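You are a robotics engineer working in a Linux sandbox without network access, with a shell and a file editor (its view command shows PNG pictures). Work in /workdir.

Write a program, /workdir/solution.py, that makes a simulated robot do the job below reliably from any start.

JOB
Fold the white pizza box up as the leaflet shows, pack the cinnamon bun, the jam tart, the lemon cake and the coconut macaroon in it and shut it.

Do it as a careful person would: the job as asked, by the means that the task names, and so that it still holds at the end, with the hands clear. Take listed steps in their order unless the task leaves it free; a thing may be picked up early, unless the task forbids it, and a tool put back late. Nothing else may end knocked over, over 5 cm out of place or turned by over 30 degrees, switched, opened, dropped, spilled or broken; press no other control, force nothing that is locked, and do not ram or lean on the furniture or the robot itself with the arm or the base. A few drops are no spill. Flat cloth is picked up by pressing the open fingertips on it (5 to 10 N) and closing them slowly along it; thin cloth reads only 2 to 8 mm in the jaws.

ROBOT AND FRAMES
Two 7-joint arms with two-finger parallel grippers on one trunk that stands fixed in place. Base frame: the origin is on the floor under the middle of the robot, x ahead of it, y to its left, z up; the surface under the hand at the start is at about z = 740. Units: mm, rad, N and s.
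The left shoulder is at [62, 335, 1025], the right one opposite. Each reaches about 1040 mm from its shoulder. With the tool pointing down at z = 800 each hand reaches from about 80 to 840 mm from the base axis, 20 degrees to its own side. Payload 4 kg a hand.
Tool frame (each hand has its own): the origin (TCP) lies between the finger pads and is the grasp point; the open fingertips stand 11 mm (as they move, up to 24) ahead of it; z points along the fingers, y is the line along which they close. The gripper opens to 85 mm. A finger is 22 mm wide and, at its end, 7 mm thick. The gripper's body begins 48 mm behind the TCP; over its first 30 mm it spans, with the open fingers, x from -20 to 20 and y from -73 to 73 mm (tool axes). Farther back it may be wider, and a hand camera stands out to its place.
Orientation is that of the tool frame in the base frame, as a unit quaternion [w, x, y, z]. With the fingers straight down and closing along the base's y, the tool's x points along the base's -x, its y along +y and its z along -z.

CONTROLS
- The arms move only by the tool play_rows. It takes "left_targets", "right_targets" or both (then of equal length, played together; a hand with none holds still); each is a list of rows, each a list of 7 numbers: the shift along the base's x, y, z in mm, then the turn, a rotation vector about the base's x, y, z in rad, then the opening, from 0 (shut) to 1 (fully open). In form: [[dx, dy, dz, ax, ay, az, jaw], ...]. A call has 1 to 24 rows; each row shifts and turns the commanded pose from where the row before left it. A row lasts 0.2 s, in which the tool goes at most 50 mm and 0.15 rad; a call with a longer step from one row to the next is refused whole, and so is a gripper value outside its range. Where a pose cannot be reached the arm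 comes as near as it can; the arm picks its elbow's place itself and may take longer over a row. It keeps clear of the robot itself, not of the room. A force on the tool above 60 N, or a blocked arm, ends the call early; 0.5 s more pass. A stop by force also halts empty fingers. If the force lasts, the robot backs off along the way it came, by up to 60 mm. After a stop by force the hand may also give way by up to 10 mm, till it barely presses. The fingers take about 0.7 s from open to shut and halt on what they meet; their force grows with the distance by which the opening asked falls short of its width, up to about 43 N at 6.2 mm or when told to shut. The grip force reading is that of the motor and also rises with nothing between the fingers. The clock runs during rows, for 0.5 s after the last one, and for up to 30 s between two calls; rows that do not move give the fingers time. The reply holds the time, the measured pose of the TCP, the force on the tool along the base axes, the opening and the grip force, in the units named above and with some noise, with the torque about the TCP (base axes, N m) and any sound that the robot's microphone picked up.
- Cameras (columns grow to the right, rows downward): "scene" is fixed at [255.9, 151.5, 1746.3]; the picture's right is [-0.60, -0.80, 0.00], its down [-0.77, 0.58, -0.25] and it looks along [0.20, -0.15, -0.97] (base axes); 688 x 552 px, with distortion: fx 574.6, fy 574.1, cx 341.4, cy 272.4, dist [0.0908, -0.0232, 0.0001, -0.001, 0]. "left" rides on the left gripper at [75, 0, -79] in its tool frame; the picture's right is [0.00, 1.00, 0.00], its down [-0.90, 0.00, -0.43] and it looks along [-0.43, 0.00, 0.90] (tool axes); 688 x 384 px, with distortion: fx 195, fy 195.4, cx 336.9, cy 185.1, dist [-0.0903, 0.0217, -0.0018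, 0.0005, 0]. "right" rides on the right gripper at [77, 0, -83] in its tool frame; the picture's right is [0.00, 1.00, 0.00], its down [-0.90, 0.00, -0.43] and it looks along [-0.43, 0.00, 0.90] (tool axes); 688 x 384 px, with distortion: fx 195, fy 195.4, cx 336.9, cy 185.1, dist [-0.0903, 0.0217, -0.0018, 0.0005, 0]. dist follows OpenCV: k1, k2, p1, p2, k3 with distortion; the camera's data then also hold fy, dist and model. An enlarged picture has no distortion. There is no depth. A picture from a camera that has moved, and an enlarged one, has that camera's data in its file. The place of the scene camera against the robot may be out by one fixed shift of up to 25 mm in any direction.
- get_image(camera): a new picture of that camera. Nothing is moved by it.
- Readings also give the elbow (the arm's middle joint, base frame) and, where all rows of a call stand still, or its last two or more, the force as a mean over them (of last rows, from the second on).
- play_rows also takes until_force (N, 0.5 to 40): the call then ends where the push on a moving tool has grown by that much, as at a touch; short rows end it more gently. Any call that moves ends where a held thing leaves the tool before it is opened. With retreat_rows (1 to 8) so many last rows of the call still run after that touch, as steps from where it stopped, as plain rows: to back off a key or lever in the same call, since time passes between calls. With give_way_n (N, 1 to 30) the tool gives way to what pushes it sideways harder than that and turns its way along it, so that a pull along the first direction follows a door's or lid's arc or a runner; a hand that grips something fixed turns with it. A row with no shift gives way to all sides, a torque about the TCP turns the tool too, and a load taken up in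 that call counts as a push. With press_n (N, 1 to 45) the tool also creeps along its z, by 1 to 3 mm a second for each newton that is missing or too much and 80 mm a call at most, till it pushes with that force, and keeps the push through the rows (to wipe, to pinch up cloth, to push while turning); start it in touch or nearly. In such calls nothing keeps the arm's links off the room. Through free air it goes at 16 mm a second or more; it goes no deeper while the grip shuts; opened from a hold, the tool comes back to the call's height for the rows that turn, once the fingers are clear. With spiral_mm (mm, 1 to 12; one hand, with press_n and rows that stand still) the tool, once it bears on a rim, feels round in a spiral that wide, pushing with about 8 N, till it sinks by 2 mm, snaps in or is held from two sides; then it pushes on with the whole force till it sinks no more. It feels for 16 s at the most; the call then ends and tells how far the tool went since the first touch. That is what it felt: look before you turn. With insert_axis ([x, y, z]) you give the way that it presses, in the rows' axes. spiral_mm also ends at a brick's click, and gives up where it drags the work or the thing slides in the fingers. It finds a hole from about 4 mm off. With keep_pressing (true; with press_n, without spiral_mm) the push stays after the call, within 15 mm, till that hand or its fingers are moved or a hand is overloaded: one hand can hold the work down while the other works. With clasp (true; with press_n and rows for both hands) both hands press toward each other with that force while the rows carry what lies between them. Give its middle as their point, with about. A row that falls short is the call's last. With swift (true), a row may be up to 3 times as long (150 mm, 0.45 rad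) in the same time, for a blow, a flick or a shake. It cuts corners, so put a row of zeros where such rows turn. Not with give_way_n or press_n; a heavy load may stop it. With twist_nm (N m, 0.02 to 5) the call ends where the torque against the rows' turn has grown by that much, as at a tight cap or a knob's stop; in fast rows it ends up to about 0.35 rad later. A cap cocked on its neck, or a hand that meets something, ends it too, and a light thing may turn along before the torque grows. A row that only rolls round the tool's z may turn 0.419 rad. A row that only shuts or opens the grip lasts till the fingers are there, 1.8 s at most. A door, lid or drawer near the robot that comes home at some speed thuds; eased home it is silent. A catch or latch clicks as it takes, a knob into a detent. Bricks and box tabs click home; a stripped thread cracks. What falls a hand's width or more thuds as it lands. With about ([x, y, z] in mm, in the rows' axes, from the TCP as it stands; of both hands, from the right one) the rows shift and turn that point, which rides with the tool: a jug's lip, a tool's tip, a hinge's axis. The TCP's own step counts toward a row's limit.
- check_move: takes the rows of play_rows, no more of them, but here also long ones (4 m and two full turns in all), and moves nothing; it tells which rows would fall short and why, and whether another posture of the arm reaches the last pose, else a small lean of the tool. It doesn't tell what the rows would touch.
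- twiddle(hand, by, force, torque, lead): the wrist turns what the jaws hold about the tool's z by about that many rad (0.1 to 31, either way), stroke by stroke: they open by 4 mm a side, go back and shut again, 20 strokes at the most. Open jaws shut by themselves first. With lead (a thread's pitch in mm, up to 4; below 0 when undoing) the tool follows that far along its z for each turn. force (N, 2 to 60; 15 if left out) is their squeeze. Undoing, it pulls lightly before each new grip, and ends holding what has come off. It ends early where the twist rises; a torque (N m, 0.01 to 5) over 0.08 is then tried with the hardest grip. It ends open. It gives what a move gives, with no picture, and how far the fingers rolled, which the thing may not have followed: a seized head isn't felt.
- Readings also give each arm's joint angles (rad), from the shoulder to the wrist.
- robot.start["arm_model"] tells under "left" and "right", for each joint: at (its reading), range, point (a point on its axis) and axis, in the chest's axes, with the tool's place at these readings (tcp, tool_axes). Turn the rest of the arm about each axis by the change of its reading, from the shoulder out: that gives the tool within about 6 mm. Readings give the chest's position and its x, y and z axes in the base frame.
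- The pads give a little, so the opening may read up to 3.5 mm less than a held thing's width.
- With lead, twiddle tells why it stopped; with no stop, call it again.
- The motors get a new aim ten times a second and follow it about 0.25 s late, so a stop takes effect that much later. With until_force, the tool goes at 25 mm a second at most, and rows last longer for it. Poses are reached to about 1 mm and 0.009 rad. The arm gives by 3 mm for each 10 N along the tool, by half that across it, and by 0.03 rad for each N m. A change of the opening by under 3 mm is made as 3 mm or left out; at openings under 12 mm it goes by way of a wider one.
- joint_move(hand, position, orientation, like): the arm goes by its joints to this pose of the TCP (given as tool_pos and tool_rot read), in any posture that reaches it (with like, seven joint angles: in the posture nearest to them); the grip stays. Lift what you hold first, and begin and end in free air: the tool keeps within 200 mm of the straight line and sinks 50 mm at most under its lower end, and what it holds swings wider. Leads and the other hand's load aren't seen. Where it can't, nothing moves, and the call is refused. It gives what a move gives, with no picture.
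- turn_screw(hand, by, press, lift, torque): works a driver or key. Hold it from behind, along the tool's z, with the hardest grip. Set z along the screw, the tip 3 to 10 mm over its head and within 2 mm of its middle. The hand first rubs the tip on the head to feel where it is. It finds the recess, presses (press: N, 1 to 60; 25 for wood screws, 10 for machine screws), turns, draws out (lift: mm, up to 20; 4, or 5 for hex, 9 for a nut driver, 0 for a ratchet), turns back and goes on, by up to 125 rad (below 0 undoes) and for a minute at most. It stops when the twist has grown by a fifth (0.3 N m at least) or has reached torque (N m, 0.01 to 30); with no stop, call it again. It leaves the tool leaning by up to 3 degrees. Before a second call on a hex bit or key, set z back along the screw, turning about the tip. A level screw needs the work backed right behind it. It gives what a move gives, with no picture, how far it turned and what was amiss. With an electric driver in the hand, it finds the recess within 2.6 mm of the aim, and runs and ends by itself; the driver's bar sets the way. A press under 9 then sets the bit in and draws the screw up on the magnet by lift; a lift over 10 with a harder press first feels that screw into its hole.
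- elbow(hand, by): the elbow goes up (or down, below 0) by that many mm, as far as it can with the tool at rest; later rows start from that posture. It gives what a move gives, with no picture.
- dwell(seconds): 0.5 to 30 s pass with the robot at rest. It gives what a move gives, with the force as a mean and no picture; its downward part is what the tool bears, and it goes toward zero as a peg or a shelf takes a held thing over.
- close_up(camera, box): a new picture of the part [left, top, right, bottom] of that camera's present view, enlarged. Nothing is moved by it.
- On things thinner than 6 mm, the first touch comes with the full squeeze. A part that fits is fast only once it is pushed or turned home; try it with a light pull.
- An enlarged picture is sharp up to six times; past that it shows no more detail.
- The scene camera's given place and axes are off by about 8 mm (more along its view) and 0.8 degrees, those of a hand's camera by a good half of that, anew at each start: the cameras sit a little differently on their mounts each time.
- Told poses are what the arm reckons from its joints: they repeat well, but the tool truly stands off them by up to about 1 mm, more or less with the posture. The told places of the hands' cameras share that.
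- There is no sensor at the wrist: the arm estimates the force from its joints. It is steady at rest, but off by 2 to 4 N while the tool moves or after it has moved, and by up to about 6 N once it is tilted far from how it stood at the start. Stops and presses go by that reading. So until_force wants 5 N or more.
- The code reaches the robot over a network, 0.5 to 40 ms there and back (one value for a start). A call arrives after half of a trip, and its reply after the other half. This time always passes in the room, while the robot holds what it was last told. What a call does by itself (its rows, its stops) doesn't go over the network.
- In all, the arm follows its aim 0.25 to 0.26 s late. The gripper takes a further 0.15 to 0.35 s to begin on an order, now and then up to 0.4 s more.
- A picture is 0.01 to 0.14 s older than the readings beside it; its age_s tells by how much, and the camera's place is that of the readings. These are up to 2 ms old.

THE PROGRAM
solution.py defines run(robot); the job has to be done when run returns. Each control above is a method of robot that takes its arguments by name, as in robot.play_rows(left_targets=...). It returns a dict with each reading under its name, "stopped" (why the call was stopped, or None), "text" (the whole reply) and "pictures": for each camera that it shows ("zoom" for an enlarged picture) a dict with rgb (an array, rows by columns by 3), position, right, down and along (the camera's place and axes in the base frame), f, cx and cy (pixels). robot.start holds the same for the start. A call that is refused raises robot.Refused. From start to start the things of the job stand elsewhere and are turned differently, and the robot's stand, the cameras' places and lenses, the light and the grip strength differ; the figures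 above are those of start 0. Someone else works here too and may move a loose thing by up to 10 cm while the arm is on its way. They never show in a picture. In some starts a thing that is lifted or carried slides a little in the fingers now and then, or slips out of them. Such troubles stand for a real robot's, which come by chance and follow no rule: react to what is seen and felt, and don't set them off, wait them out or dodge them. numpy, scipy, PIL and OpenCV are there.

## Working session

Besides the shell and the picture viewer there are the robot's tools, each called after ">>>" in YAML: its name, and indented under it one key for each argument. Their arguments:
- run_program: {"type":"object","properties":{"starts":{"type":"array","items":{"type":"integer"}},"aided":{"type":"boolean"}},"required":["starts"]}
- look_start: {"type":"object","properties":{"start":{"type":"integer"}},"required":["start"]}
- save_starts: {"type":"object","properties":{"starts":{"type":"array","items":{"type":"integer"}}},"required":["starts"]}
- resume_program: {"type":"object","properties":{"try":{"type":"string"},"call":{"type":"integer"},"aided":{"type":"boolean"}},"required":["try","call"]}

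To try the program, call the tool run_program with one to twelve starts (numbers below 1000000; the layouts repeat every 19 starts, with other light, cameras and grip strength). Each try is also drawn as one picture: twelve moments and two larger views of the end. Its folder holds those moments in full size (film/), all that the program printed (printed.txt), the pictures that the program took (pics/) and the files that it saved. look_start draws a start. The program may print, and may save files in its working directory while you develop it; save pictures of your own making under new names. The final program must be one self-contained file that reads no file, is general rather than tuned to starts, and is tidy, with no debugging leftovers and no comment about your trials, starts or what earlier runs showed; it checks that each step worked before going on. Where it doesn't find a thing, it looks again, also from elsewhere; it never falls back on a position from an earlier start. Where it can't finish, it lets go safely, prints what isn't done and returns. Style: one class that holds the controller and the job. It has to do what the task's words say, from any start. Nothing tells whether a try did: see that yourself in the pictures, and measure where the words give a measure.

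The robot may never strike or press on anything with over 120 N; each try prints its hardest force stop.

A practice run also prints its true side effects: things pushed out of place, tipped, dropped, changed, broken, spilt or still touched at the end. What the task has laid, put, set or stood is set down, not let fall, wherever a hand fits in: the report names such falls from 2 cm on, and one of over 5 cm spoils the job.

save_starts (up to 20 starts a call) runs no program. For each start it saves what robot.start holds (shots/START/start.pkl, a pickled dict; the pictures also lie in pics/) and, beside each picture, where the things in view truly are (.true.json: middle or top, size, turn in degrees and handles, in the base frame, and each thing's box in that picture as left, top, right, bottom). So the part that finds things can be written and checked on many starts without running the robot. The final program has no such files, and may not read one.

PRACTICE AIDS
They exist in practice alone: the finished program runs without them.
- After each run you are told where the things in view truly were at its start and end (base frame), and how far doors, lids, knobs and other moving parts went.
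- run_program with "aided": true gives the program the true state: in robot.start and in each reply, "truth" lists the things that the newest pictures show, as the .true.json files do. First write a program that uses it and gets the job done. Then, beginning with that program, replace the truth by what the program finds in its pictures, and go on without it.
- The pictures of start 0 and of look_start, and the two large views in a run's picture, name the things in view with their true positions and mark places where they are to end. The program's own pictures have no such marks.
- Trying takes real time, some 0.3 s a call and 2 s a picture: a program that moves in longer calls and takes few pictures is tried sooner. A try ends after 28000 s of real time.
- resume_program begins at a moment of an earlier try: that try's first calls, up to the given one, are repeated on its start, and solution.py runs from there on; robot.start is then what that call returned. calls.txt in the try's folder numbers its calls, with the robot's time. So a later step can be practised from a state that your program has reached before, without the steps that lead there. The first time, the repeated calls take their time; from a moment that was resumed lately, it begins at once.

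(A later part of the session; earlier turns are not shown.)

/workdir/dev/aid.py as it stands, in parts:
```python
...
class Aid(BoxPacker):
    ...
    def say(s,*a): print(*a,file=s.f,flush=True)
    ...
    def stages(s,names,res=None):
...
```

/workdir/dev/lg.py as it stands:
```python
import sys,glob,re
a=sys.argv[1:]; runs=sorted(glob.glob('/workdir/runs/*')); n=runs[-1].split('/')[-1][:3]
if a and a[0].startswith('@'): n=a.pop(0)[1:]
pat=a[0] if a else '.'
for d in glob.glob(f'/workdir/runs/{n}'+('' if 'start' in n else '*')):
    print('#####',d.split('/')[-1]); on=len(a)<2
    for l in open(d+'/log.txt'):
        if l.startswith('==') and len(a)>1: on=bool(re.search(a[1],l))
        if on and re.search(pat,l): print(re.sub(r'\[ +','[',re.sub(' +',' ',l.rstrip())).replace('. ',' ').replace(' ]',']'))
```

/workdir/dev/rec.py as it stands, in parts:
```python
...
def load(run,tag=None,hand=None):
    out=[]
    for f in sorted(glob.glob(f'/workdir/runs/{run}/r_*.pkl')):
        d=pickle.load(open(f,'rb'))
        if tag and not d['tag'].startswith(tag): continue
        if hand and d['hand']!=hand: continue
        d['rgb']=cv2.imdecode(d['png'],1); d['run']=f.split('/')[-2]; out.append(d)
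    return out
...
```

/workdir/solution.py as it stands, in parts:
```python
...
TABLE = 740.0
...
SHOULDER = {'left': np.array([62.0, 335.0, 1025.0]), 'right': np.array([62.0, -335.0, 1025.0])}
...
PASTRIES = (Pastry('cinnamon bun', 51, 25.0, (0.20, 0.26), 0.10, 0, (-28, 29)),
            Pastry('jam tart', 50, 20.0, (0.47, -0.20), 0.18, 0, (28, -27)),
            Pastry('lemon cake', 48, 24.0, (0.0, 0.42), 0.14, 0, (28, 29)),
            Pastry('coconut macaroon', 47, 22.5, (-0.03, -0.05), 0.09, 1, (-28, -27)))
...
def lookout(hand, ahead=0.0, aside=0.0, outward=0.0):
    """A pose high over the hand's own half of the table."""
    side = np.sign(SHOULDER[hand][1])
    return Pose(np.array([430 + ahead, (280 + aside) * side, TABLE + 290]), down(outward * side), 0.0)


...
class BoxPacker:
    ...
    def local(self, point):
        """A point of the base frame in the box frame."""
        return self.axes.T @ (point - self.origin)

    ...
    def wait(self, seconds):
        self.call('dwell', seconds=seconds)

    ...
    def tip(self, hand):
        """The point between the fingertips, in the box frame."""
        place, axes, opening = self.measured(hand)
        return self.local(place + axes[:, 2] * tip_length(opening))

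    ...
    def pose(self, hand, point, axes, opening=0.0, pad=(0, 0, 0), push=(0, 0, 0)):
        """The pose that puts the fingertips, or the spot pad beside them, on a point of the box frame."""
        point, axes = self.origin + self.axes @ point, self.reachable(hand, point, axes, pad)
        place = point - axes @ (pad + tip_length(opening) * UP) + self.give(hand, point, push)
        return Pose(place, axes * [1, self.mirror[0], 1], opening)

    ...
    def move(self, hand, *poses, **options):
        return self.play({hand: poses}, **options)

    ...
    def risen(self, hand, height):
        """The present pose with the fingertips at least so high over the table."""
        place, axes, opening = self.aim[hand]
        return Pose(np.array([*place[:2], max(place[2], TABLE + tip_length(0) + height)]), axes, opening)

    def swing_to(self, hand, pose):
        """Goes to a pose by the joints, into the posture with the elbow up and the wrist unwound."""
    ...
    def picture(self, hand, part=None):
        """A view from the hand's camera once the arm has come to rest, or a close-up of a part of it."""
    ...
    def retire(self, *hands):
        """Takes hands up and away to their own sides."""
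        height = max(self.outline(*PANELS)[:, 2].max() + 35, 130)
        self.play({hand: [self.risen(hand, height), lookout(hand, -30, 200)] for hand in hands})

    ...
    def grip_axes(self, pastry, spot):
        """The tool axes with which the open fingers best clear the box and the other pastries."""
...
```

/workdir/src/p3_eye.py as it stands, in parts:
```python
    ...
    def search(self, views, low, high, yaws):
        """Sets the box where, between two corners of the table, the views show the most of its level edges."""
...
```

```bash
cd /workdir && for s in 45 78 88; do echo "#### $s"; python3 dev/lg.py @059_start$s '.' pack_all | cut -c1-210 | sed -E 's/the force on the tool changed.*/UF/; s/; the commanded.*//'; done
```

```text
#### 45
##### 059_start45
== pack_all call 512 t 846.1
515 wide cinnamon bun 0.93 [-18.9 -434.9] err[-2 0.4]
518 close cinnamon bun 0.96 [-15.8 -434.6] err[1.2 0.8]
521 hover cinnamon bun 0.89 [-17.5 -433.2] err[-0.5 2.2]
 ! 522 play_rows ['pack_all', 'pack', 'pick'] ["stopped in row 15 (left hand): UF
522 touch l[-15.8 -434.5 8.7] P[1 0 -2] w62.8/0.1 box(0.9,-0.3,0.2) BW42 LID8
 ! 523 play_rows ['pack_all', 'pack', 'pick'] ['stopped in row 12 (left hand): the held thing left the tool
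525 grip cinnamon bun l[-15.9 -434.8 10.9] P[1 0 0] w45.6/1.1 box(0.8,-0.3,0.2)
 ! 528 play_rows ['pick', 'carries', 'grip'] ['stopped in row 3 (left hand): the held thing left the tool
534 see set_down 0.88 mv1 err(0.1,0.3,-0.3)
536 placed l[-28.8 29.4 5.4] P[1 -1 -2] w42.8/1.9 box(-0.1,-0.3,0.3)
541 close cinnamon bun 0.93 [-29 29.2] err[0.1 -0.2]
543 wide jam tart 0.66 [13.2 -354] err[0.4 2]
546 close jam tart 0.83 [13.8 -356.2] err[1 -0.2]
549 hover jam tart 0.98 [14.5 -357.4] err[1.7 -1.4]
 ! 550 play_rows ['pack_all', 'pack', 'pick'] ["stopped in row 15 (left hand): UF
550 touch l[12.8 -356.9 8.6] P[2 1 -1] w62.4/0.1 box(-0.0,-0.2,0.3)
 ! 551 play_rows ['pack_all', 'pack', 'pick'] ['stopped in row 12 (left hand): the held thing left the tool
553 grip jam tart l[14.3 -356.2 10.6] P[1 0 -1] w44.4/1.7 box(-0.0,-0.2,0.3)
 ! 556 play_rows ['pick', 'carries', 'grip'] ['stopped in row 3 (left hand): the held thing left the tool
562 see set_down 0.79 mv1 err(0.7,0.3,-0.2)
 ! 564 play_rows ['pack', 'set_down', 'lower'] ["stopped in row 6 (left hand): UF
564 placed l[28.1 -25.8 16.2] P[1 1 -1] w41.5/2.7 box(-0.6,-0.2,0.1)
569 close jam tart 0.92 [28.4 -25] err[-0.3 0.6]
571 wide lemon cake 0.91 [-94.4 -405.8] err[3.9 -0.9]
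574 close lemon cake 0.96 [-99.1 -403.7] err[-0.8 1.2]
577 hover lemon cake -0.38 [-127.6 -420.8] err[-114.1 -5.9]
579 wide lemon cake 0.96 [-14.1 -414.1] err[-0.6 0.9]
582 close lemon cake 0.97 [-14.3 -415.1] err[-0.8 -0.1]
585 hover lemon cake 0.92 [-11.9 -413.6] err[1.5 1.4]
 ! 586 play_rows ['pack_all', 'pack', 'pick'] ["stopped in row 15 (left hand): UF
586 touch l[-12.8 -415.4 8.6] P[1 -1 0] w60.4/0.1 box(-0.5,-0.2,0.1)
 ! 587 play_rows ['pack_all', 'pack', 'pick'] ['stopped in row 12 (left hand): the held thing left the tool
589 grip lemon cake l[-14.6 -415.3 10.5] P[1 0 0] w42.8/1.7 box(-0.5,-0.2,0.1)
 ! 592 play_rows ['pick', 'carries', 'grip'] ['stopped in row 3 (left hand): the held thing left the tool
598 see set_down 0.71 mv1 err(0.1,-0.6,0.1)
 ! 600 play_rows ['pack', 'set_down', 'lower'] ["stopped in row 7 (left hand): UF
600 placed l[27.1 30 11.3] P[2 1 0] w40.0/2.0 box(-0.1,0.6,-0.1)
605 close lemon cake 0.97 [28.7 31.9] err[-0.3 -0.7]
607 wide coconut macaroon 0.74 [-69.2 -323.4] err[-1.7 1.4]
610 close coconut macaroon 1.21 [-68.2 -323.6] err[-0.8 1.2]
613 hover coconut macaroon 1.14 [-70.6 -325.1] err[-3.1 -0.3]
 ! 614 play_rows ['pack_all', 'pack', 'pick'] ["stopped in row 15 (left hand): UF
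614 touch l[-67.3 -323.6 8.7] P[1 1 -1] w59.2/0.1 box(-0.0,0.7,-0.0)
 ! 615 play_rows ['pack_all', 'pack', 'pick'] ['stopped in row 12 (left hand): the held thing left the tool
617 grip coconut macaroon l[-68 -323.7 10.7] P[2 2 -1] w41.5/2.3 box(-0.0,0.7,-0.0)
622 see set_down 0.71 mv3 err(2.9,-0.8,-0.1)
624 placed l[-27.7 -27.5 4.5] P[1 0 0] w41.5/2.1 box(-2.7,0.8,-0.0)
629 close coconut macaroon 1.19 [-29.4 -28.7] err[0.3 -0.5]
#### 78
##### 059_start78
== pack_all call 394 t 697.9
397 wide cinnamon bun 0.97 [29.5 -193.4] err[-1.1 -1.9]
400 close cinnamon bun 0.95 [29.7 -189.4] err[-0.9 2.1]
403 hover cinnamon bun 0.85 [28.7 -189.3] err[-1.9 2.1]
 ! 404 play_rows ['pack_all', 'pack', 'pick'] ["stopped in row 15 (left hand): UF
404 touch l[28.1 -189.1 8.4] P[0 -1 0] w63.1/0.6 box(2.2,2.4,0.5)
 ! 405 play_rows ['pack_all', 'pack', 'pick'] ['stopped in row 12 (left hand): the held thing left the tool
407 grip cinnamon bun l[30 -189.2 9.9] P[-1 1 0] w45.1/0.6 box(2.2,2.4,0.5)
414 see set_down 0.89 mv3 err(-1.7,0.4,-0.4)
416 placed l[-27.6 28.9 4] P[-1 1 -2] w41.5/2.7 box(1.7,-0.4,0.4) BW43
421 close cinnamon bun 0.87 [-29.1 28.1] err[-2.1 0.8]
423 wide jam tart 0.98 [-51 -167.7] err[-0.9 1.1]
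426 close jam tart 0.91 [-51 -167.7] err[-0.9 1.1]
429 hover jam tart 0.98 [-49.1 -169.8] err[0.9 -1.1]
 ! 430 play_rows ['pack_all', 'pack', 'pick'] ["stopped in row 15 (left hand): UF
430 touch l[-50.7 -168.2 8.6] P[-2 0 1] w61.9/0.3 box(0.4,-1.1,0.5)
 ! 431 play_rows ['pack_all', 'pack', 'pick'] ['stopped in row 12 (left hand): the held thing left the tool
433 grip jam tart l[-50.9 -167.8 11.1] P[1 0 0] w44.9/1.7 box(0.4,-1.1,0.5)
 ! 438 play_rows ['carry_to', 'carries', 'grip'] ['stopped in row 3 (left hand): the held thing left the tool
443 wide jam tart 0.83 [28.5 -26] err[-0.5 1.9]
446 close jam tart 0.80 [27.5 -27] err[-1.5 1]
449 hover jam tart 0.87 [26.5 -25.9] err[-2.5 2]
 ! 450 play_rows ['pack_all', 'pack', 'pick'] ["stopped in row 16 (left hand): UF
450 touch l[28.1 -27 6.2] P[-1 1 -1] w61.9/0.0 box(0.3,-1.2,0.5)
451 grip jam tart l[27 -27.8 8.7] P[-1 -1 2] w43.9/0.2 box(0.2,-1.6,0.3)
458 see set_down 0.72 mv1 err(-1.3,1.1,-0.2)
460 placed l[27.2 -27.1 6] P[0 0 -2] w40.8/2.2 box(1.3,-1.1,0.2)
465 close jam tart 0.80 [27 -26.9] err[-2 1.5]
467 wide lemon cake 0.97 [0.9 -273.2] err[-4 0.2]
470 close lemon cake 0.95 [1.9 -274.3] err[-3.1 -0.8]
473 hover lemon cake 0.91 [3.9 -274.4] err[-1.1 -0.9]
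 ! 474 play_rows ['pack_all', 'pack', 'pick'] ["stopped in row 15 (left hand): UF
474 touch l[1.5 -274.6 8.8] P[0 1 0] w60.4/0.3 box(1.2,-1.1,0.3)
 ! 475 play_rows ['pack_all', 'pack', 'pick'] ['stopped in row 12 (left hand): the held thing left the tool
477 grip lemon cake l[2.2 -273.9 10.8] P[-1 1 2] w42.8/2.4 box(1.2,-1.1,0.3)
482 see set_down 0.71 mv3 err(-2.1,-1.6,-0.1)
484 placed l[28.3 29 4.9] P[-1 -1 0] w42.8/1.4 box(2.1,1.6,0.1)
489 close lemon cake 0.99 [28.1 31] err[-2 0.6]
491 wide coconut macaroon 0.75 [-76.1 -242.9] err[-0.9 2.1]
494 close coconut macaroon 1.06 [-78.2 -244.8] err[-3 0.2]
497 hover coconut macaroon 0.99 [-78.2 -245.8] err[-3.1 -0.8]
 ! 498 play_rows ['pack_all', 'pack', 'pick'] ["stopped in row 15 (left hand): UF
498 touch l[-77.5 -245.1 8.7] P[-1 -1 -1] w59.2/0.1 box(2.1,1.7,0.2)
 ! 499 play_rows ['pack_all', 'pack', 'pick'] ['stopped in row 12 (left hand): the held thing left the tool
501 grip coconut macaroon l[-78.3 -244.7 10.7] P[0 0 1] w42.0/0.4 box(2.1,1.7,0.2)
508 see set_down 0.81 mv1 err(-1.5,-1.3,-0.1)
510 placed l[-27.9 -26.7 5] P[0 0 1] w37.9/3.3 box(1.5,1.3,0.1)
515 close coconut macaroon 1.30 [-27.9 -25] err[-2 -0.3]
#### 88
##### 059_start88
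== pack_all call 462 t 781.7
465 wide cinnamon bun 0.95 [-91.1 -382.8] err[1 -0.]
468 close cinnamon bun 0.96 [-92.1 -382.8] err[0 0.]
471 hover cinnamon bun 0.89 [-93.1 -381.8] err[-1 1.]
 ! 472 play_rows ['pack_all', 'pack', 'pick'] ["stopped in row 15 (left hand): UF
472 touch l[-92.6 -382.9 9] P[0 -1 0] w63.2/0.1 box(0.7,-0.5,0.1) LID8
473 grip cinnamon bun l[-92.3 -382.7 11.1] P[0 -2 1] w45.2/2.4 box(0.7,-0.5,0.1)
478 see set_down 0.82 mv1 err(-0.5,0.1,-0.0)
480 placed l[-27.6 29.4 5.1] P[0 0 0] w44.8/2.2 box(0.5,-0.1,0.0) BW42
485 close cinnamon bun 0.88 [-27 30.] err[-0 1.]
487 wide jam tart 0.48 [-61.4 -304.6] err[0 0.]
490 close jam tart 0.89 [-61.4 -304.6] err[0 0.]
493 hover jam tart 0.98 [-59.4 -305.6] err[2 -1.]
 ! 494 play_rows ['pack_all', 'pack', 'pick'] ["stopped in row 15 (left hand): UF
494 touch l[-60 -304 8.7] P[0 -1 1] w62.5/0.3 box(0.4,-0.2,0.1)
 ! 495 play_rows ['pack_all', 'pack', 'pick'] ['stopped in row 12 (left hand): the held thing left the tool
497 grip jam tart l[-61.2 -305 11.2] P[-1 1 2] w44.8/1.8 box(0.4,-0.2,0.1)
 ! 500 play_rows ['pick', 'carries', 'grip'] ['stopped in row 3 (left hand): the held thing left the tool
506 see set_down 0.73 mv1 err(0.1,0.1,0.1)
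 ! 508 play_rows ['pack', 'set_down', 'lower'] ["stopped in row 6 (left hand): UF
508 placed l[27.7 -27.1 14.9] P[0 1 1] w40.9/2.1 box(-0.1,-0.1,-0.1)
513 close jam tart 0.89 [27 -27.] err[-0.7 -0.2]
515 wide lemon cake 0.94 [-170.4 -352.8] err[1 -2.]
518 close lemon cake 0.94 [-173.4 -350.7] err[-2 0.]
521 hover lemon cake 0.92 [-172.4 -349.7] err[-1 1.]
 ! 522 play_rows ['pack_all', 'pack', 'pick'] ["stopped in row 16 (left hand): UF
522 touch l[-172.6 -351.4 8.9] P[-2 0 1] w60.5/0.2 box(-0.1,-0.0,-0.1)
523 grip lemon cake l[-173.5 -350.8 11.5] P[0 1 0] w41.2/4.2 box(-0.1,-0.0,-0.1)
528 see set_down 0.69 mv0 err(-0.2,-0.3,0.0)
 ! 530 play_rows ['pack', 'set_down', 'lower'] ["stopped in row 8 (left hand): UF
530 placed l[28.5 29.3 5.4] P[-2 0 1] w41.2/3.6 box(0.2,0.3,-0.0)
535 close lemon cake 0.99 [29 30.] err[-0.8 -0.6]
537 wide coconut macaroon 0.76 [-142.5 -271] err[-3 2.]
540 close coconut macaroon 1.13 [-141.5 -272] err[-2 1.]
543 hover coconut macaroon 1.10 [-142.5 -272] err[-3 1.]
 ! 544 play_rows ['pack_all', 'pack', 'pick'] ["stopped in row 14 (left hand): UF
544 touch l[-142.3 -271.9 8.9] P[-1 1 0] w59.2/0.2 box(0.2,0.4,0.0)
 ! 545 play_rows ['pack_all', 'pack', 'pick'] ['stopped in row 12 (left hand): the held thing left the tool
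547 grip coconut macaroon l[-140.8 -272.6 10.5] P[0 -1 2] w41.6/2.0 box(0.2,0.4,0.0)
 ! 550 play_rows ['pick', 'carries', 'grip'] ['stopped in row 3 (left hand): the held thing left the tool
556 wide coconut macaroon 0.61 [-141.9 -270] err[-2.5 1]
559 close coconut macaroon 1.12 [-140 -273.] err[-0.5 -2]
562 hover coconut macaroon 1.03 [-140 -274.] err[-0.5 -3]
 ! 563 play_rows ['pack_all', 'pack', 'pick'] ["stopped in row 15 (left hand): UF
563 touch l[-140.2 -273 8.9] P[-1 0 1] w58.9/0.1 box(0.2,0.4,0.0)
564 grip coconut macaroon l[-139.3 -273 10.7] P[0 -1 4] w41.2/0.5 box(0.2,0.4,0.0)
 ! 567 play_rows ['pick', 'carries', 'grip'] ['stopped in row 3 (left hand): the held thing left the tool
573 wide coconut macaroon 0.63 [-141.8 -270.1] err[-2.4 2.9]
576 close coconut macaroon 1.13 [-138.9 -274.1] err[0.6 -1.1]
579 hover coconut macaroon 0.98 [-139.9 -275.1] err[-0.4 -2.1]
 ! 580 play_rows ['pack_all', 'pack', 'pick'] ["stopped in row 15 (left hand): UF
580 touch l[-139.2 -273.4 8.7] P[-1 1 0] w59.2/0.7 box(0.2,0.4,0.0)
581 grip coconut macaroon l[-138.5 -274.3 10.5] P[-1 0 3] w41.2/0.0 box(0.2,0.4,0.0)
588 wide coconut macaroon 0.62 [-140.1 -271.3] err[-2.6 2.7]
591 close coconut macaroon 1.12 [-138.1 -275.4] err[-0.6 -1.3]
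594 hover coconut macaroon 1.02 [-138.1 -276.4] err[-0.6 -2.3]
 ! 595 play_rows ['pack_all', 'pack', 'pick'] ["stopped in row 15 (left hand): UF
595 touch l[-138.1 -275.8 8.9] P[0 0 2] w59.6/0.3 box(0.2,0.4,0.0)
596 grip coconut macaroon l[-137.5 -274.6 10.9] P[1 -1 3] w41.2/0.0 box(0.2,0.4,0.0)
603 wide coconut macaroon 0.65 [-139.3 -273] err[-2.8 1]
606 close coconut macaroon 1.15 [-137.3 -276.1] err[-0.8 -2]
609 hover coconut macaroon 1.02 [-137.3 -277.1] err[-0.8 -3]
 ! 610 play_rows ['pack_all', 'pack', 'pick'] ["stopped in row 15 (left hand): UF
610 touch l[-137.1 -275.3 8.9] P[-1 1 0] w59.2/0.2 box(0.2,0.4,0.0)
611 grip coconut macaroon l[-137.9 -276.8 10.7] P[0 1 3] w41.2/0.1 box(0.2,0.4,0.0)
618 wide coconut macaroon 0.61 [-137.5 -275.8] err[-2 -0.7]
621 close coconut macaroon 1.16 [-136.6 -277.8] err[-1 -2.7]
624 hover coconut macaroon 1.01 [-135.6 -277.8] err[-0 -2.7]
 ! 625 play_rows ['pack_all', 'pack', 'pick'] ["stopped in row 15 (left hand): UF
625 touch l[-136.7 -277.5 8.8] P[0 0 -1] w59.2/0.0 box(0.2,0.4,0.0)
626 grip coconut macaroon l[-136.1 -277.9 11.3] P[-1 2 3] w41.2/0.1 box(0.2,0.4,0.0)
FAILED JobFailed('the coconut macaroon does not get into its place')
real 1497 sim 1043.5
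```

```bash
cd /workdir && python3 - <<'E'
import pickle,glob
for s in (45,78,88):
    fs=sorted(glob.glob(f'runs/059_start{s}/r_*.pkl'))
    for f in (fs[3],fs[-1]):
        d=pickle.load(open(f,'rb'))
        for k in ('cinnamon bun','jam tart','lemon cake','coconut macaroon'):
            t=d['T'].get(k)
            if t: print(s,f[-9:],{a:b for a,b in t.items() if a not in('box',)})
E
grep -h -E 'grip (cin|jam|lem|coc)|placed' runs/048_*/log.txt runs/059_start{77,81,82,90,94}/log.txt | sed -E 's/box\(.*//; s/P\[[^]]*\]//; s/^[0-9]+ //; s/l\[.* ([-0-9.]+) *\]/z\1/' | paste - - | sort | awk '{print $2,$4,$5,$7,$8}' | column -c 200; cat runs/059_start45/printed.txt | head; ls runs/ | tr '\n' ' '
```

```text
45 008_r.pkl {'name': 'cinnamon bun', 'centre': [333.0, 201.0, 759.0], 'size': [51.0, 51.0, 21.0], 'yaw': -98.0, 'tilt': 0, 'foot_top_z': [749.0, 770.0]}
45 008_r.pkl {'name': 'jam tart', 'centre': [321.0, 117.0, 759.0], 'size': [50.0, 50.0, 20.0], 'yaw': -18.0, 'tilt': 0, 'foot_top_z': [749.0, 768.0]}
45 008_r.pkl {'name': 'lemon cake', 'centre': [417.0, 189.0, 760.0], 'size': [48.0, 48.0, 22.0], 'yaw': 62.0, 'tilt': 0, 'foot_top_z': [749.0, 771.0]}
45 008_r.pkl {'name': 'coconut macaroon', 'centre': [404.0, 105.0, 761.0], 'size': [47.0, 47.0, 25.0], 'yaw': 142.0, 'tilt': 0, 'foot_top_z': [749.0, 774.0]}
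45 648_l.pkl {'name': 'cinnamon bun', 'centre': [446.0, -249.0, 753.0], 'size': [51.0, 51.0, 21.0], 'yaw': -104.0, 'tilt': 0, 'foot_top_z': [743.0, 764.0]}
45 648_l.pkl {'name': 'jam tart', 'centre': [377.0, -208.0, 753.0], 'size': [50.0, 50.0, 20.0], 'yaw': -17.0, 'tilt': 0, 'foot_top_z': [743.0, 762.0]}
45 648_l.pkl {'name': 'lemon cake', 'centre': [390.0, -264.0, 754.0], 'size': [48.0, 48.0, 22.0], 'yaw': 67.0, 'tilt': 0, 'foot_top_z': [743.0, 766.0]}
45 648_l.pkl {'name': 'coconut macaroon', 'centre': [431.0, -192.0, 755.0], 'size': [47.0, 47.0, 25.0], 'yaw': 141.0, 'tilt': 0, 'foot_top_z': [743.0, 768.0]}
78 008_r.pkl {'name': 'cinnamon bun', 'centre': [438.0, 136.0, 759.0], 'size': [51.0, 51.0, 21.0], 'yaw': -15.0, 'tilt': 0, 'foot_top_z': [749.0, 770.0]}
78 008_r.pkl {'name': 'jam tart', 'centre': [519.0, 115.0, 759.0], 'size': [50.0, 50.0, 20.0], 'yaw': 65.0, 'tilt': 0, 'foot_top_z': [749.0, 768.0]}
78 008_r.pkl {'name': 'lemon cake', 'centre': [459.0, 217.0, 760.0], 'size': [48.0, 48.0, 22.0], 'yaw': 145.0, 'tilt': 0, 'foot_top_z': [749.0, 771.0]}
78 008_r.pkl {'name': 'coconut macaroon', 'centre': [541.0, 196.0, 761.0], 'size': [47.0, 47.0, 25.0], 'yaw': -135.0, 'tilt': 0, 'foot_top_z': [749.0, 774.0]}
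78 534_l.pkl {'name': 'cinnamon bun', 'centre': [505.0, -80.0, 753.0], 'size': [51.0, 51.0, 21.0], 'yaw': -15.0, 'tilt': 0, 'foot_top_z': [743.0, 764.0]}
78 534_l.pkl {'name': 'jam tart', 'centre': [448.0, -27.0, 753.0], 'size': [50.0, 50.0, 20.0], 'yaw': 57.0, 'tilt': 0, 'foot_top_z': [743.0, 762.0]}
78 534_l.pkl {'name': 'lemon cake', 'centre': [451.0, -84.0, 754.0], 'size': [48.0, 48.0, 22.0], 'yaw': 147.0, 'tilt': 0, 'foot_top_z': [743.0, 766.0]}
78 534_l.pkl {'name': 'coconut macaroon', 'centre': [503.0, -26.0, 755.0], 'size': [47.0, 47.0, 25.0], 'yaw': -136.0, 'tilt': 0, 'foot_top_z': [743.0, 768.0]}
88 008_r.pkl {'name': 'cinnamon bun', 'centre': [597.0, 335.0, 759.0], 'size': [51.0, 51.0, 21.0], 'yaw': -111.0, 'tilt': 0, 'foot_top_z': [749.0, 770.0]}
88 008_r.pkl {'name': 'jam tart', 'centre': [567.0, 257.0, 759.0], 'size': [50.0, 50.0, 20.0], 'yaw': -31.0, 'tilt': 0, 'foot_top_z': [749.0, 768.0]}
88 008_r.pkl {'name': 'lemon cake', 'centre': [675.0, 305.0, 760.0], 'size': [48.0, 48.0, 22.0], 'yaw': 49.0, 'tilt': 0, 'foot_top_z': [749.0, 771.0]}
88 008_r.pkl {'name': 'coconut macaroon', 'centre': [645.0, 227.0, 761.0], 'size': [47.0, 47.0, 25.0], 'yaw': 129.0, 'tilt': 0, 'foot_top_z': [749.0, 774.0]}
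88 624_l.pkl {'name': 'cinnamon bun', 'centre': [537.0, -77.0, 753.0], 'size': [51.0, 51.0, 21.0], 'yaw': -111.0, 'tilt': 0, 'foot_top_z': [743.0, 764.0]}
88 624_l.pkl {'name': 'jam tart', 'centre': [481.0, -22.0, 753.0], 'size': [50.0, 50.0, 20.0], 'yaw': -29.0, 'tilt': 0, 'foot_top_z': [743.0, 762.0]}
88 624_l.pkl {'name': 'lemon cake', 'centre': [480.0, -79.0, 754.0], 'size': [48.0, 48.0, 22.0], 'yaw': 50.0, 'tilt': 0, 'foot_top_z': [743.0, 766.0]}
88 624_l.pkl {'name': 'coconut macaroon', 'centre': [641.0, 229.0, 761.0], 'size': [47.0, 47.0, 25.0], 'yaw': 122.0, 'tilt': 0, 'foot_top_z': [749.0, 774.0]}
002_start12 003_start7 004_start13 005_start10 006_start10 007_start10 008_start10 009_start10 010_start10 011_start10 012_start10 013_start10 014_start10 015_start10 016_start10 017_start12 018_start12 019_start12 020_start12 021_start12 022_start12 023_start12 024_start12 025_start12 026_start12 027_start12 028_start12 029_start12 030_start12 031_start12 032_start12 033_start15 033_start16 033_start17 033_start18 033_start3 033_start4 033_start7 033_start8 034_start16 034_start18 034_start3 034_start8 035_start18 035_start3 035_start8 036_start18 037_start18 038_start18 039_start18 040_start12 040_start15 040_start16 040_start18 040_start3 040_start8 041_start8 042_start1 042_start12 042_start14 042_start15 042_start16 042_start18 042_start3 042_start8 043_start8 044_start8 045_start14 045_start18 045_start38 045_start40 045_start43 045_start44 045_start45 045_start47 045_start49 045_start8 046_start45 047_start43 048_start18 048_start45 048_start47 048_start49 048_start60 048_start61 048_start67 048_start70 048_start72 048_start73 048_start74 049_start73 050_start73 051_start18 052_start18 053_start18 054_start45 055_start18 056_start73 057_start45 058_start18 059_start45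 059_start73 059_start76 059_start77 059_start78 059_start81 059_start82 059_start84 059_start88 059_start90 059_start94 bash: column: command not found
```

```bash
cd /workdir && grep -h -E 'grip (cin|jam|lem|coc)|placed' runs/048_*/log.txt runs/059_start{77,81,82,90,94}/log.txt | python3 -c "
import sys,re
o={}
cur=None
for l in sys.stdin:
    w=re.search(r'w([\d.]+/[\d.]+)',l).group(1); z=re.search(r'l\[.*? ([-\d.]+) *\]',l).group(1)
    if ' grip ' in l: cur=l.split()[2]; o.setdefault(cur,[]).append(w)
    else: o[cur][-1]+='>'+w+'@'+z
for k,v in o.items(): print(k,' '.join(v))
"; grep -l -i -E 'squeeze|sq ' runs/*/log.txt runs/*/printed.txt | head -20; ls dev
```

```text
cinnamon 44.0/3.8>44.0/3.9@5.3 44.4/2.3>44.4/2.3@5.8 46.0/1.7>43.1/2.8@5. 45.2/0.5>42.3/3.2@4.4 45.6/2.2>45.2/2.4@4.8 45.6/2.2>45.6/2.3@4.5 45.3/2.6>43.2/2.8@5.8 45.2/2.1>44.8/1.6@3.6 45.1/1.5>45.1/1.2@5.9 45.2/2.2>44.8/1.5@5.2 45.2/2.0>45.2/1.6@4.5 44.7/1.9>44.7/2.3@4.9 45.6/1.9>45.6/2.0@5. 46.0/2.3>46.0/2.5@6.2
jam 44.9/1.9>44.9/1.9@5.7 43.7/3.7>43.7/2.6@5.5 44.8/2.7>44.8/2.5@5.6 44.9/3.2>44.9/2.9@5.9 44.4/2.3>44.4/2.4@5.3 44.9/1.7>44.9/2.0@4.6 44.7/1.8>44.7/2.0@5.6 45.2/2.2>45.2/1.8@4.3 44.4/2.4>44.4/1.7@5.7 44.8/1.5>44.8/2.0@4.1 44.8/2.9>44.8/2.5@5.2 44.7/2.2>42.0/4.2@5.3 44.9/2.4>44.9/1.5@4.9 44.7/1.9>44.7/1.9@5.4
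lemon 41.1/5.2>41.1/4.7@5.3 41.4/3.9>41.4/3.4@5.4 42.4/2.2>42.4/2.5@5. 42.8/1.9>42.3/1.3@4.2 42.8/2.6>42.8/3.3@5. 43.2/1.2>39.4/3.6@4.6 42.9/1.8>40.5/3.0@4.9 42.8/1.4>42.8/1.5@3.8 42.7/2.0>42.7/2.2@5.1 42.8/2.1>42.8/1.8@4.8 42.8/3.0>42.8/3.6@5.3 42.3/2.5>42.3/2.6@5.4 42.9/2.5>42.9/2.4@4.4 42.4/2.6>42.4/3.6@5.8
coconut 42.0/1.3>42.0/1.3@4.8 42.2/0.7>38.1/4.3@4.8 42.0/2.8>41.6/3.0@5.4 41.7/3.0>41.7/3.4@5.7 42.4/2.9>42.4/2.4@5.4 41.1/3.0>41.1/3.8@5.2 41.7/2.0>41.7/2.1@5. 42.0/2.2>42.4/2.4@5.1 41.6/2.1>41.6/2.3@5.3 41.6/3.9>41.6/3.0@4.3 41.6/3.2>42.0/3.1@4.9 42.3/2.2>42.3/2.5@5.2 42.1/2.6>39.8/4.2@11.5 42.4/3.5>42.4/3.5@5.8
runs/035_start3/log.txt
runs/040_start12/log.txt
runs/040_start15/log.txt
runs/042_start1/log.txt
runs/042_start12/log.txt
runs/042_start14/log.txt
runs/042_start15/log.txt
runs/042_start16/log.txt
runs/042_start18/log.txt
runs/042_start3/log.txt
runs/042_start8/log.txt
runs/045_start14/log.txt
runs/045_start18/log.txt
runs/045_start38/log.txt
runs/045_start40/log.txt
runs/045_start43/log.txt
runs/045_start44/log.txt
runs/045_start45/log.txt
runs/045_start47/log.txt
runs/045_start49/log.txt
aid.py
common.py
e1.py
ed.py
fin.py
final.py
fitc.py
geo.py
lg.py
lib.py
mk.sh
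mock.py
mockx.py
ops.py
ops2.py
r1.py
r2.py
rec.py
show.py
sol.py
sweep.py
sweep2.py
t1.py
t10.py
t11.py
t12.py
t13.py
t14.py
t15.py
t2.py
t3.py
t4.py
t5.py
t6.py
t7.py
t8.py
t9.py
tints.npy
```

```bash
cd /workdir && grep -l -i -E 'bun' runs/0[0-3]*/log.txt runs/0[0-3]*/printed.txt runs/04[1-7]*/log.txt 2>/dev/null | tr '\n' ' '; echo; grep -h -E 'scoop|cage|squeezed' runs/059_start77/log.txt | cut -c1-120; cat runs/046_start45/log.txt | cut -c1-200 | head -30; cat runs/047_start43/log.txt | cut -c1-200 | head -12
```

```text
runs/032_start12/log.txt runs/035_start3/log.txt runs/002_start12/printed.txt runs/042_start1/log.txt runs/042_start12/log.txt runs/042_start14/log.txt runs/042_start15/log.txt runs/042_start16/log.txt runs/042_start3/log.txt runs/045_start14/log.txt runs/045_start18/log.txt runs/045_start38/log.txt runs/045_start40/log.txt runs/045_start43/log.txt runs/045_start44/log.txt runs/045_start49/log.txt runs/045_start8/log.txt 
239 scoop l[  -0.9 -139.7   15.8] P[-1 -6 -1] w3.2/30.7 box(0.4,0.9,0.2) FW7 WT10 IW42
266 squeezed l[ -1.  -74.6  18.2] P[-3 -1 -9] w16.4/35.3 box(0.7,0.3,0.1) FW89 WT80 IW88 nFE90
268 cage l[-45.3 -78.1  12. ] P[-2 -4 -2] w9.2/24.0 box(0.7,0.3,0.1) WT70 IW110
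314 scoop r[ -1.2 290.1  14.4] P[ 2  2 -5] w3.2/30.7 box(0.1,-1.3,0.1) FL59
299 step r[ 91.5 204.3   9.9] P[1 0 0] w56.4/0.0 box(0.3,-0.3,0.1 tilt1) FL62
    z [-0.154, -0.042, -0.987] [-0.778, 0.588, -0.323, 2.363, 0.288, 0.138, -1.087] ["right joints allow a turn about the tool's z of: [3.491, -5.236]"]
300 step r[ 81.3 203.5   5.5] P[ -8  -2 -18] w59.2/8.0 box(0.3,-0.3,0.1 tilt1) 
    z [-0.147, -0.024, -0.989] [-0.689, 0.599, -0.267, 2.351, 0.271, 0.12, -1.115] ["right joints allow a turn about the tool's z of: [3.491, -5.236]"]
301 step r[ 71.3 205.8   8.3] P[-1  0 -2] w56.9/0.4 box(0.3,-0.3,0.1 tilt1) 
    z [-0.165, -0.031, -0.986] [-0.719, 0.6, -0.304, 2.334, 0.267, 0.131, -1.105] ["left joints allow a turn about the tool's z of: [5.236, -0.873]", "right joints allow a turn about the tool's z of: 
302 step r[ 64.6 205.5   7.9] P[-2  0 -4] w57.1/1.3 box(0.3,-0.3,0.1 tilt1) 
    z [-0.163, -0.029, -0.986] [-0.696, 0.604, -0.297, 2.316, 0.258, 0.143, -1.114] ["left joints allow a turn about the tool's z of: [5.236, -0.873]", "right joints allow a turn about the tool's z of
302 push l[  1.  166.5   6.2] P[  2   3 -31] r[ 64.6 205.5   7.9] P[-2  0 -4] w57.1/1.3 box(0.3,-0.3,0.1 tilt1) 
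 |6 r20 N2 T-4
303 step r[ 96.6 204.2  18.6] P[ 4 -1 -1] w56.4/0.0 box(0.3,-0.3,0.1 tilt1) 
    z [-0.153, -0.049, -0.987] [-0.845, 0.567, -0.384, 2.361, 0.326, 0.183, -1.108] ["left joints allow a turn about the tool's z of: [5.236, -0.873]", "right joints allow a turn about the tool's z of
305 see lift_edge 0.76 mv0  err(0.1,0.3,0.0) 
219 see run 0.82 mv0 FW=53 IW=21 err(0.9,0.1,-0.2) IW-2
== fold_front call 219 t 385.3
222 hook l[  1.5 -68.5  61. ] P[0 2 0] w46.4/0.0 box(-1.0,-0.2,0.1) WT49 IW22
223 roll l[  2.5 -63.1  44.5] P[-1  5 -3] w44.1/1.3 box(-0.9,-0.2,0.1) WT62 IW26
224 roll l[  1.3 -68.4  30.4] P[ 0  6 -3] w30.0/3.8 box(-0.9,-0.1,0.1) WT92 IW39
225 roll l[  0.8 -72.8  26.7] P[-1  5 -9] w22.1/5.3 box(-0.9,-0.1,0.1) WT98 IW51
226 deep l[ -0.1 -72.5  17. ] P[ -1   5 -13] w22.9/7.1 box(-0.9,-0.1,0.1) IW59
229 squeezed l[ -0.1 -73.7  16.8] P[ -1   0 -13] w21.2/24.8 box(-0.9,-0.1,0.2) FW89 WT95 IW65
231 cage l[-40.9 -76.7  12.3] P[-4  0 -5] w15.1/23.4 box(-1.1,-0.5,-0.2) WT74 IW97
233 cage l[-43.1 -78.8  21.6] P[-1  5  0] w10.5/10.0 box(-1.2,-0.5,-0.2) WT70 IW108
skip press
237 see fold_front 0.72 mv1 FW=80 err(0.6,0.3,0.1) FW-9 BAD
```

```bash
cd /workdir && cut -c1-150 runs/002_start12/printed.txt | head -40
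```

```text
l1 4.58 times; it has an f, cx and cy of its own dict_keys(['stopped', 'text', '4.58 times; it has an f, cx and cy of its own', 'truth', 'pictures'])
l2 4.30 times; it has an f, cx and cy of its own dict_keys(['stopped', 'text', '4.30 times; it has an f, cx and cy of its own', 'truth', 'pictures'])
l3 4.56 times; it has an f, cx and cy of its own dict_keys(['stopped', 'text', '4.56 times; it has an f, cx and cy of its own', 'truth', 'pictures'])
l4 4.07 times; it has an f, cx and cy of its own dict_keys(['stopped', 'text', '4.07 times; it has an f, cx and cy of its own', 'truth', 'pictures'])
b1 4.56 times; it has an f, cx and cy of its own dict_keys(['stopped', 'text', '4.56 times; it has an f, cx and cy of its own', 'truth', 'pictures'])
b2 3.80 times; it has an f, cx and cy of its own dict_keys(['stopped', 'text', '3.80 times; it has an f, cx and cy of its own', 'truth', 'pictures'])
g 4.58 times; it has an f, cx and cy of its own dict_keys(['stopped', 'text', '4.58 times; it has an f, cx and cy of its own', 'truth', 'pictures'])
time_s: 2.4
left_tool_pos: [570.8, 452.5, 983.0]
left_tool_rot: [0.001, 0.0, 1.0, 0.0]
left_force: [0.1, 0.2, -0.2]
left_mean force: [0.16, 0.11, -0.16]
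left_ft_torque: [-0.02, 0.02, 0.01]
left_opening: 85.1
left_finger_force: 0.1
left_joint angles: [0.202, 0.642, 0.808, 1.319, -0.459, 1.367, -2.548]
left_elbow: [312.0, 285.9, 1358.9]
right_tool_pos: [373.3, -50.7, 1070.8]
right_tool_rot: [0.001, 0.0, 1.0, 0.0]
right_force: [0.0, -0.1, 0.1]
right_mean force: [-0.04, -0.05, 0.08]
right_ft_torque: [0.01, -0.01, 0.0]
right_opening: 0.0
right_finger_force: 20.9
right_joint angles: [0.62, 0.269, -0.143, 1.466, 0.038, 1.408, 2.377]
right_elbow: [153.0, -270.0, 1431.1]
right joints allow a turn about the tool's z of: [6.283, -0.698]
chest position: [0.0, 0.1, 1024.7]
chest axes: [[1.0, 0.0, 0.0], [0.0, 1.0, 0.0], [0.0, 0.0, 1.0]] dict_keys(['stopped', 'text', 'time_s', 'left_tool_pos', 'left_tool_rot', 'left_force'
[{'name': 'white pizza box', 'centre': [518.0, -2.0, 741.0], 'size': [153.0, 163.0, 3.0], 'yaw': -166.0, 'tilt': 0, 'foot_top_z': [740.0, 743.0]}, {'n
time_s: 3.5
left_tool_pos: [570.8, 452.5, 983.0]
left_tool_rot: [0.001, 0.0, 1.0, 0.0]
left_force: [0.2, 0.1, -0.2]
left_mean force: [0.16, 0.11, -0.17]
left_ft_torque: [-0.02, 0.04, 0.01]
left_opening: 85.1
left_finger_force: 0.0
left_joint angles: [0.202, 0.642, 0.808, 1.319, -0.459, 1.367, -2.548]
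left_elbow: [312.0, 285.9, 1358.9]
```

```bash
cd /workdir && cat > dev/e1.py <<'E'
class D(Aid):
    def rd(s,n=4):
        o=f"{s.state['left_opening']:.1f}/{s.state['left_finger_force']:.1f}"
        for _ in range(n):
            s.wait(.5); o+=f" {s.state['left_opening']:.1f}/{s.state['left_finger_force']:.1f}"
        return o
    def tz(s,p):
        s.picture('left'); t=s.T[p.name]
        return f" true{s.local(np.array(t['centre']))[:2]-s.tip('left')[:2]} foot-tip {t['foot_top_z'][0]-TABLE-s.tip('left')[2]:.1f} tilt{t['tilt']} {t['size']}"+('' if p.name in s.fresh else ' STALE')
    def exp(s):
        h='left'
        for hand in sorted(SHOULDER, key=lambda each: s.aim[each].place[1] * SHOULDER[each][1]): s.swing_to(hand, lookout(hand))
        b=s.T['white pizza box']; s.box=np.array([*b['centre'][:2],b['yaw']%360]); s.retire('right')
        s.pastries={p:np.array(s.T[p.name]['centre']) for p in PASTRIES}
        k=int(s.box[0]>450)
        for p,depth in zip(PASTRIES,[(12,3,6,9),(3,9,12,6)][k]):
            spot=s.local(s.pastries[p]); axes=s.grip_axes(p,spot); wide=p.width+12
            at=lambda z,o,dx=0: s.pose(h,(spot[0]+dx,spot[1],z),axes,o)
            s.move(h,s.risen(h,80),at(80,wide),at(20,wide)); s.move(h,at(-4,wide),step=4,until_force=6); g=s.tip(h)[2]
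            s.say('#',p.name,p.width,depth,f'ground {g:.1f}')
            for d in range(-6,depth+1,3):
                s.move(h,*[at(g+2,p.width-d*1.001)]*3)
                if d>=0: s.say(' ',d,s.rd())
            o=s.aim[h].opening
            s.move(h,at(g+10,o),step=4); s.say(' up8',s.rd(2),s.tz(p))
            s.move(h,at(45,o),at(45,o,60),at(45,o),step=25); s.wait(10); s.say(' car',s.rd(2),s.tz(p))
            s.move(h,at(g+2,o),step=5,until_force=6)
            for d in range(depth-3,-4,-3):
                s.move(h,*[s.aim[h]._replace(opening=p.width-d*1.001)]*3)
                if d>=0: s.say(' ',d,s.rd(2))
            s.move(h,s.risen(h,80))
def run(robot):
    D(robot).stages(['exp'])
E
cat src/p[0-6]*.py dev/aid.py dev/e1.py > solution.py; python3 -c "import ast;ast.parse(open('solution.py').read())"
```

```text
(no output)
```

>>> run_program:
  starts: [45,88]
  aided: true

```text
start 45: the program ran to its end; ended at 246 s after 169 calls; force stops 0; side effects: sale bun broken; picture: runs/060_start45/film.png
truly, at the start (base frame, mm): white pizza box middle [369.0, -206.0, 741.0], turned -146.0 degrees; cinnamon bun middle [333.0, 201.0, 759.0], turned -98.0 degrees; white pizza box inside top [370.0, -208.0, 743.0], turned -146.0 degrees; jam tart middle [321.0, 117.0, 759.0], turned -18.0 degrees; lemon cake middle [417.0, 189.0, 760.0], turned 62.0 degrees; coconut macaroon middle [404.0, 105.0, 761.0], turned 142.0 degrees; white pizza box left lid wing middle [561.0, -331.0, 741.0], turned to 0.0 degrees (shut 90.0, open 0.0); white pizza box left back ear middle [511.0, -238.0, 741.0], turned to 0.0 degrees (shut 90.0, open 0.0); white pizza box lid middle [483.0, -379.0, 741.0], turned to 0.0 degrees (shut 90.0, open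 0.0); pizza box leaflet middle [729.0, -184.0, 873.0], turned -93.0 degrees; white pizza box back wall middle [427.0, -295.0, 741.0], turned to -0.0 degrees (shut 90.0, open 0.0); white pizza box lid flap middle [537.0, -459.0, 741.0], turned to 0.0 degrees (shut 90.0, open 0.0); white pizza box left side middle [453.0, -150.0, 741.0], turned to -0.0 degrees (shut 90.0, open 0.0); white pizza box right lid wing middle [410.0, -432.0, 741.0], turned to 0.0 degrees (shut 90.0, open 0.0); white pizza box right back ear middle [343.0, -350.0, 741.0], turned to 0.0 degrees (shut 90.0, open 0.0); small cake board middle [369.0, 153.0, 744.0], turned 82.0 degrees
truly, at the end (base frame, mm): white pizza box middle [369.0, -206.0, 741.0], turned -146.0 degrees; cinnamon bun middle [341.0, 202.0, 759.0], turned -98.0 degrees; white pizza box inside top [370.0, -208.0, 743.0], turned -146.0 degrees; jam tart middle [358.0, 119.0, 758.0], turned -16.0 degrees; lemon cake middle [417.0, 187.0, 760.0], turned 64.0 degrees; coconut macaroon middle [405.0, 106.0, 761.0], turned 142.0 degrees; small cake board middle [375.0, 153.0, 744.0], turned 81.0 degrees; white pizza box left front ear middle [393.0, -61.0, 741.0], turned to -0.0 degrees (shut 90.0, open 0.0); white pizza box inner wall middle [279.0, -72.0, 741.0], turned to 0.0 degrees (shut 90.0, open 0.0); white pizza box wall top middle [294.0, -95.0, 741.0], turned to -0.0 degrees (shut 90.0, open 0.0); white pizza box front wall middle [310.0, -118.0, 741.0], turned to -0.0 degrees (shut 90.0, open 0.0); white pizza box left side middle [453.0, -150.0, 741.0], turned to -0.0 degrees (shut 90.0, open 0.0); white pizza box right lid wing middle [410.0, -432.0, 741.0], turned to 0.0 degrees (shut 90.0, open 0.0); white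 pizza box lid middle [483.0, -379.0, 741.0], turned to 0.0 degrees (shut 90.0, open 0.0); white pizza box lid flap middle [537.0, -459.0, 741.0], turned to 0.0 degrees (shut 90.0, open 0.0); white pizza box right back ear middle [343.0, -350.0, 741.0], turned to 0.0 degrees (shut 90.0, open 0.0)
truly, parts that move: white pizza box left lid wing turns from 90 (shut) to 0 (open) degrees: 0 at the start, 0 to 0 on the way, 0 at the end; white pizza box left back ear turns from 90 (shut) to 0 (open) degrees: 0 at the start, 0 to 0 on the way, 0 at the end; white pizza box lid turns from 90 (shut) to 0 (open) degrees: 0 at the start, 0 to 0 on the way, 0 at the end; white pizza box back wall turns from 90 (shut) to 0 (open) degrees: -0 at the start, -0 to -0 on the way, -0 at the end; white pizza box lid flap turns from 90 (shut) to 0 (open) degrees: 0 at the start, 0 to 0 on the way, 0 at the end; white pizza box left side turns from 90 (shut) to 0 (open) degrees: -0 at the start, -0 to -0 on the way, -0 at the end; white pizza box right lid wing turns from 90 (shut) to 0 (open) degrees: 0 at the start, 0 to 0 on the way, 0 at the end; white pizza box right back ear turns from 90 (shut) to 0 (open) degrees: 0 at the start, 0 to 0 on the way, 0 at the end

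start 88: the program ran to its end; ended at 252 s after 177 calls; force stops 0; side effects: sale cake broken; picture: runs/060_start88/film.png
truly, at the start (base frame, mm): white pizza box middle [518.0, -2.0, 741.0], turned -166.0 degrees; cinnamon bun middle [597.0, 335.0, 759.0], turned -111.0 degrees; white pizza box inside top [518.0, -4.0, 743.0], turned -166.0 degrees; jam tart middle [567.0, 257.0, 759.0], turned -31.0 degrees; lemon cake middle [675.0, 305.0, 760.0], turned 49.0 degrees; coconut macaroon middle [645.0, 227.0, 761.0], turned 129.0 degrees; small cake board middle [621.0, 281.0, 744.0], turned 69.0 degrees; white pizza box right side middle [420.0, -28.0, 741.0], turned to -0.0 degrees (shut 90.0, open 0.0); white pizza box right back ear middle [446.0, -130.0, 741.0], turned to 0.0 degrees (shut 90.0, open 0.0); white pizza box right front ear middle [393.0, 77.0, 741.0], turned to -0.0 degrees (shut 90.0, open 0.0); white pizza box inner wall middle [478.0, 154.0, 741.0], turned to 0.0 degrees (shut 90.0, open 0.0); white pizza box back wall middle [544.0, -105.0, 741.0], turned to -0.0 degrees (shut 90.0, open 0.0); white pizza box front wall middle [491.0, 100.0, 741.0], turned to -0.0 degrees (shut 90.0, open 0.0); white pizza box left front ear middle [589.0, 127.0, 741.0], turned to -0.0 degrees (shut 90.0, open 0.0); white pizza box wall top middle [484.0, 127.0, 741.0], turned to -0.0 degrees (shut 90.0, open 0.0); white pizza box right lid wing middle [482.0, -229.0, 741.0], turned to 0.0 degrees (shut 90.0, open 0.0)
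truly, at the end (base frame, mm): white pizza box middle [518.0, -2.0, 741.0], turned -166.0 degrees; cinnamon bun middle [597.0, 335.0, 759.0], turned -111.0 degrees; white pizza box inside top [518.0, -4.0, 743.0], turned -166.0 degrees; jam tart middle [567.0, 258.0, 759.0], turned -31.0 degrees; lemon cake middle [675.0, 305.0, 760.0], turned 48.0 degrees; coconut macaroon middle [645.0, 228.0, 761.0], turned 131.0 degrees; small cake board middle [621.0, 281.0, 744.0], turned 69.0 degrees; white pizza box left front ear middle [589.0, 127.0, 741.0], turned to -0.0 degrees (shut 90.0, open 0.0); white pizza box inner wall middle [478.0, 154.0, 741.0], turned to 0.0 degrees (shut 90.0, open 0.0); white pizza box wall top middle [484.0, 127.0, 741.0], turned to -0.0 degrees (shut 90.0, open 0.0); white pizza box front wall middle [491.0, 100.0, 741.0], turned to -0.0 degrees (shut 90.0, open 0.0); white pizza box left side middle [616.0, 23.0, 741.0], turned to -0.0 degrees (shut 90.0, open 0.0); white pizza box right front ear middle [393.0, 77.0, 741.0], turned to -0.0 degrees (shut 90.0, open 0.0); white pizza box left back ear middle [642.0, -80.0, 741.0], turned to 0.0 degrees (shut 90.0, open 0.0); white pizza box right side middle [420.0, -28.0, 741.0], turned to -0.0 degrees (shut 90.0, open 0.0); white pizza box back wall middle [544.0, -105.0, 741.0], turned to -0.0 degrees (shut 90.0, open 0.0)
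truly, parts that move: white pizza box right side turns from 90 (shut) to 0 (open) degrees: -0 at the start, -0 to -0 on the way, -0 at the end; white pizza box right back ear turns from 90 (shut) to 0 (open) degrees: 0 at the start, 0 to 0 on the way, 0 at the end; white pizza box right front ear turns from 90 (shut) to 0 (open) degrees: -0 at the start, -0 to -0 on the way, -0 at the end; white pizza box inner wall turns from 90 (shut) to 0 (open) degrees: 0 at the start, 0 to 0 on the way, 0 at the end; white pizza box back wall turns from 90 (shut) to 0 (open) degrees: -0 at the start, -0 to -0 on the way, -0 at the end; white pizza box front wall turns from 90 (shut) to 0 (open) degrees: -0 at the start, -0 to -0 on the way, -0 at the end; white pizza box left front ear turns from 90 (shut) to 0 (open) degrees: -0 at the start, -0 to -0 on the way, -0 at the end; white pizza box wall top turns from 90 (shut) to 0 (open) degrees: -0 at the start, -0 to -0 on the way, -0 at the end
```

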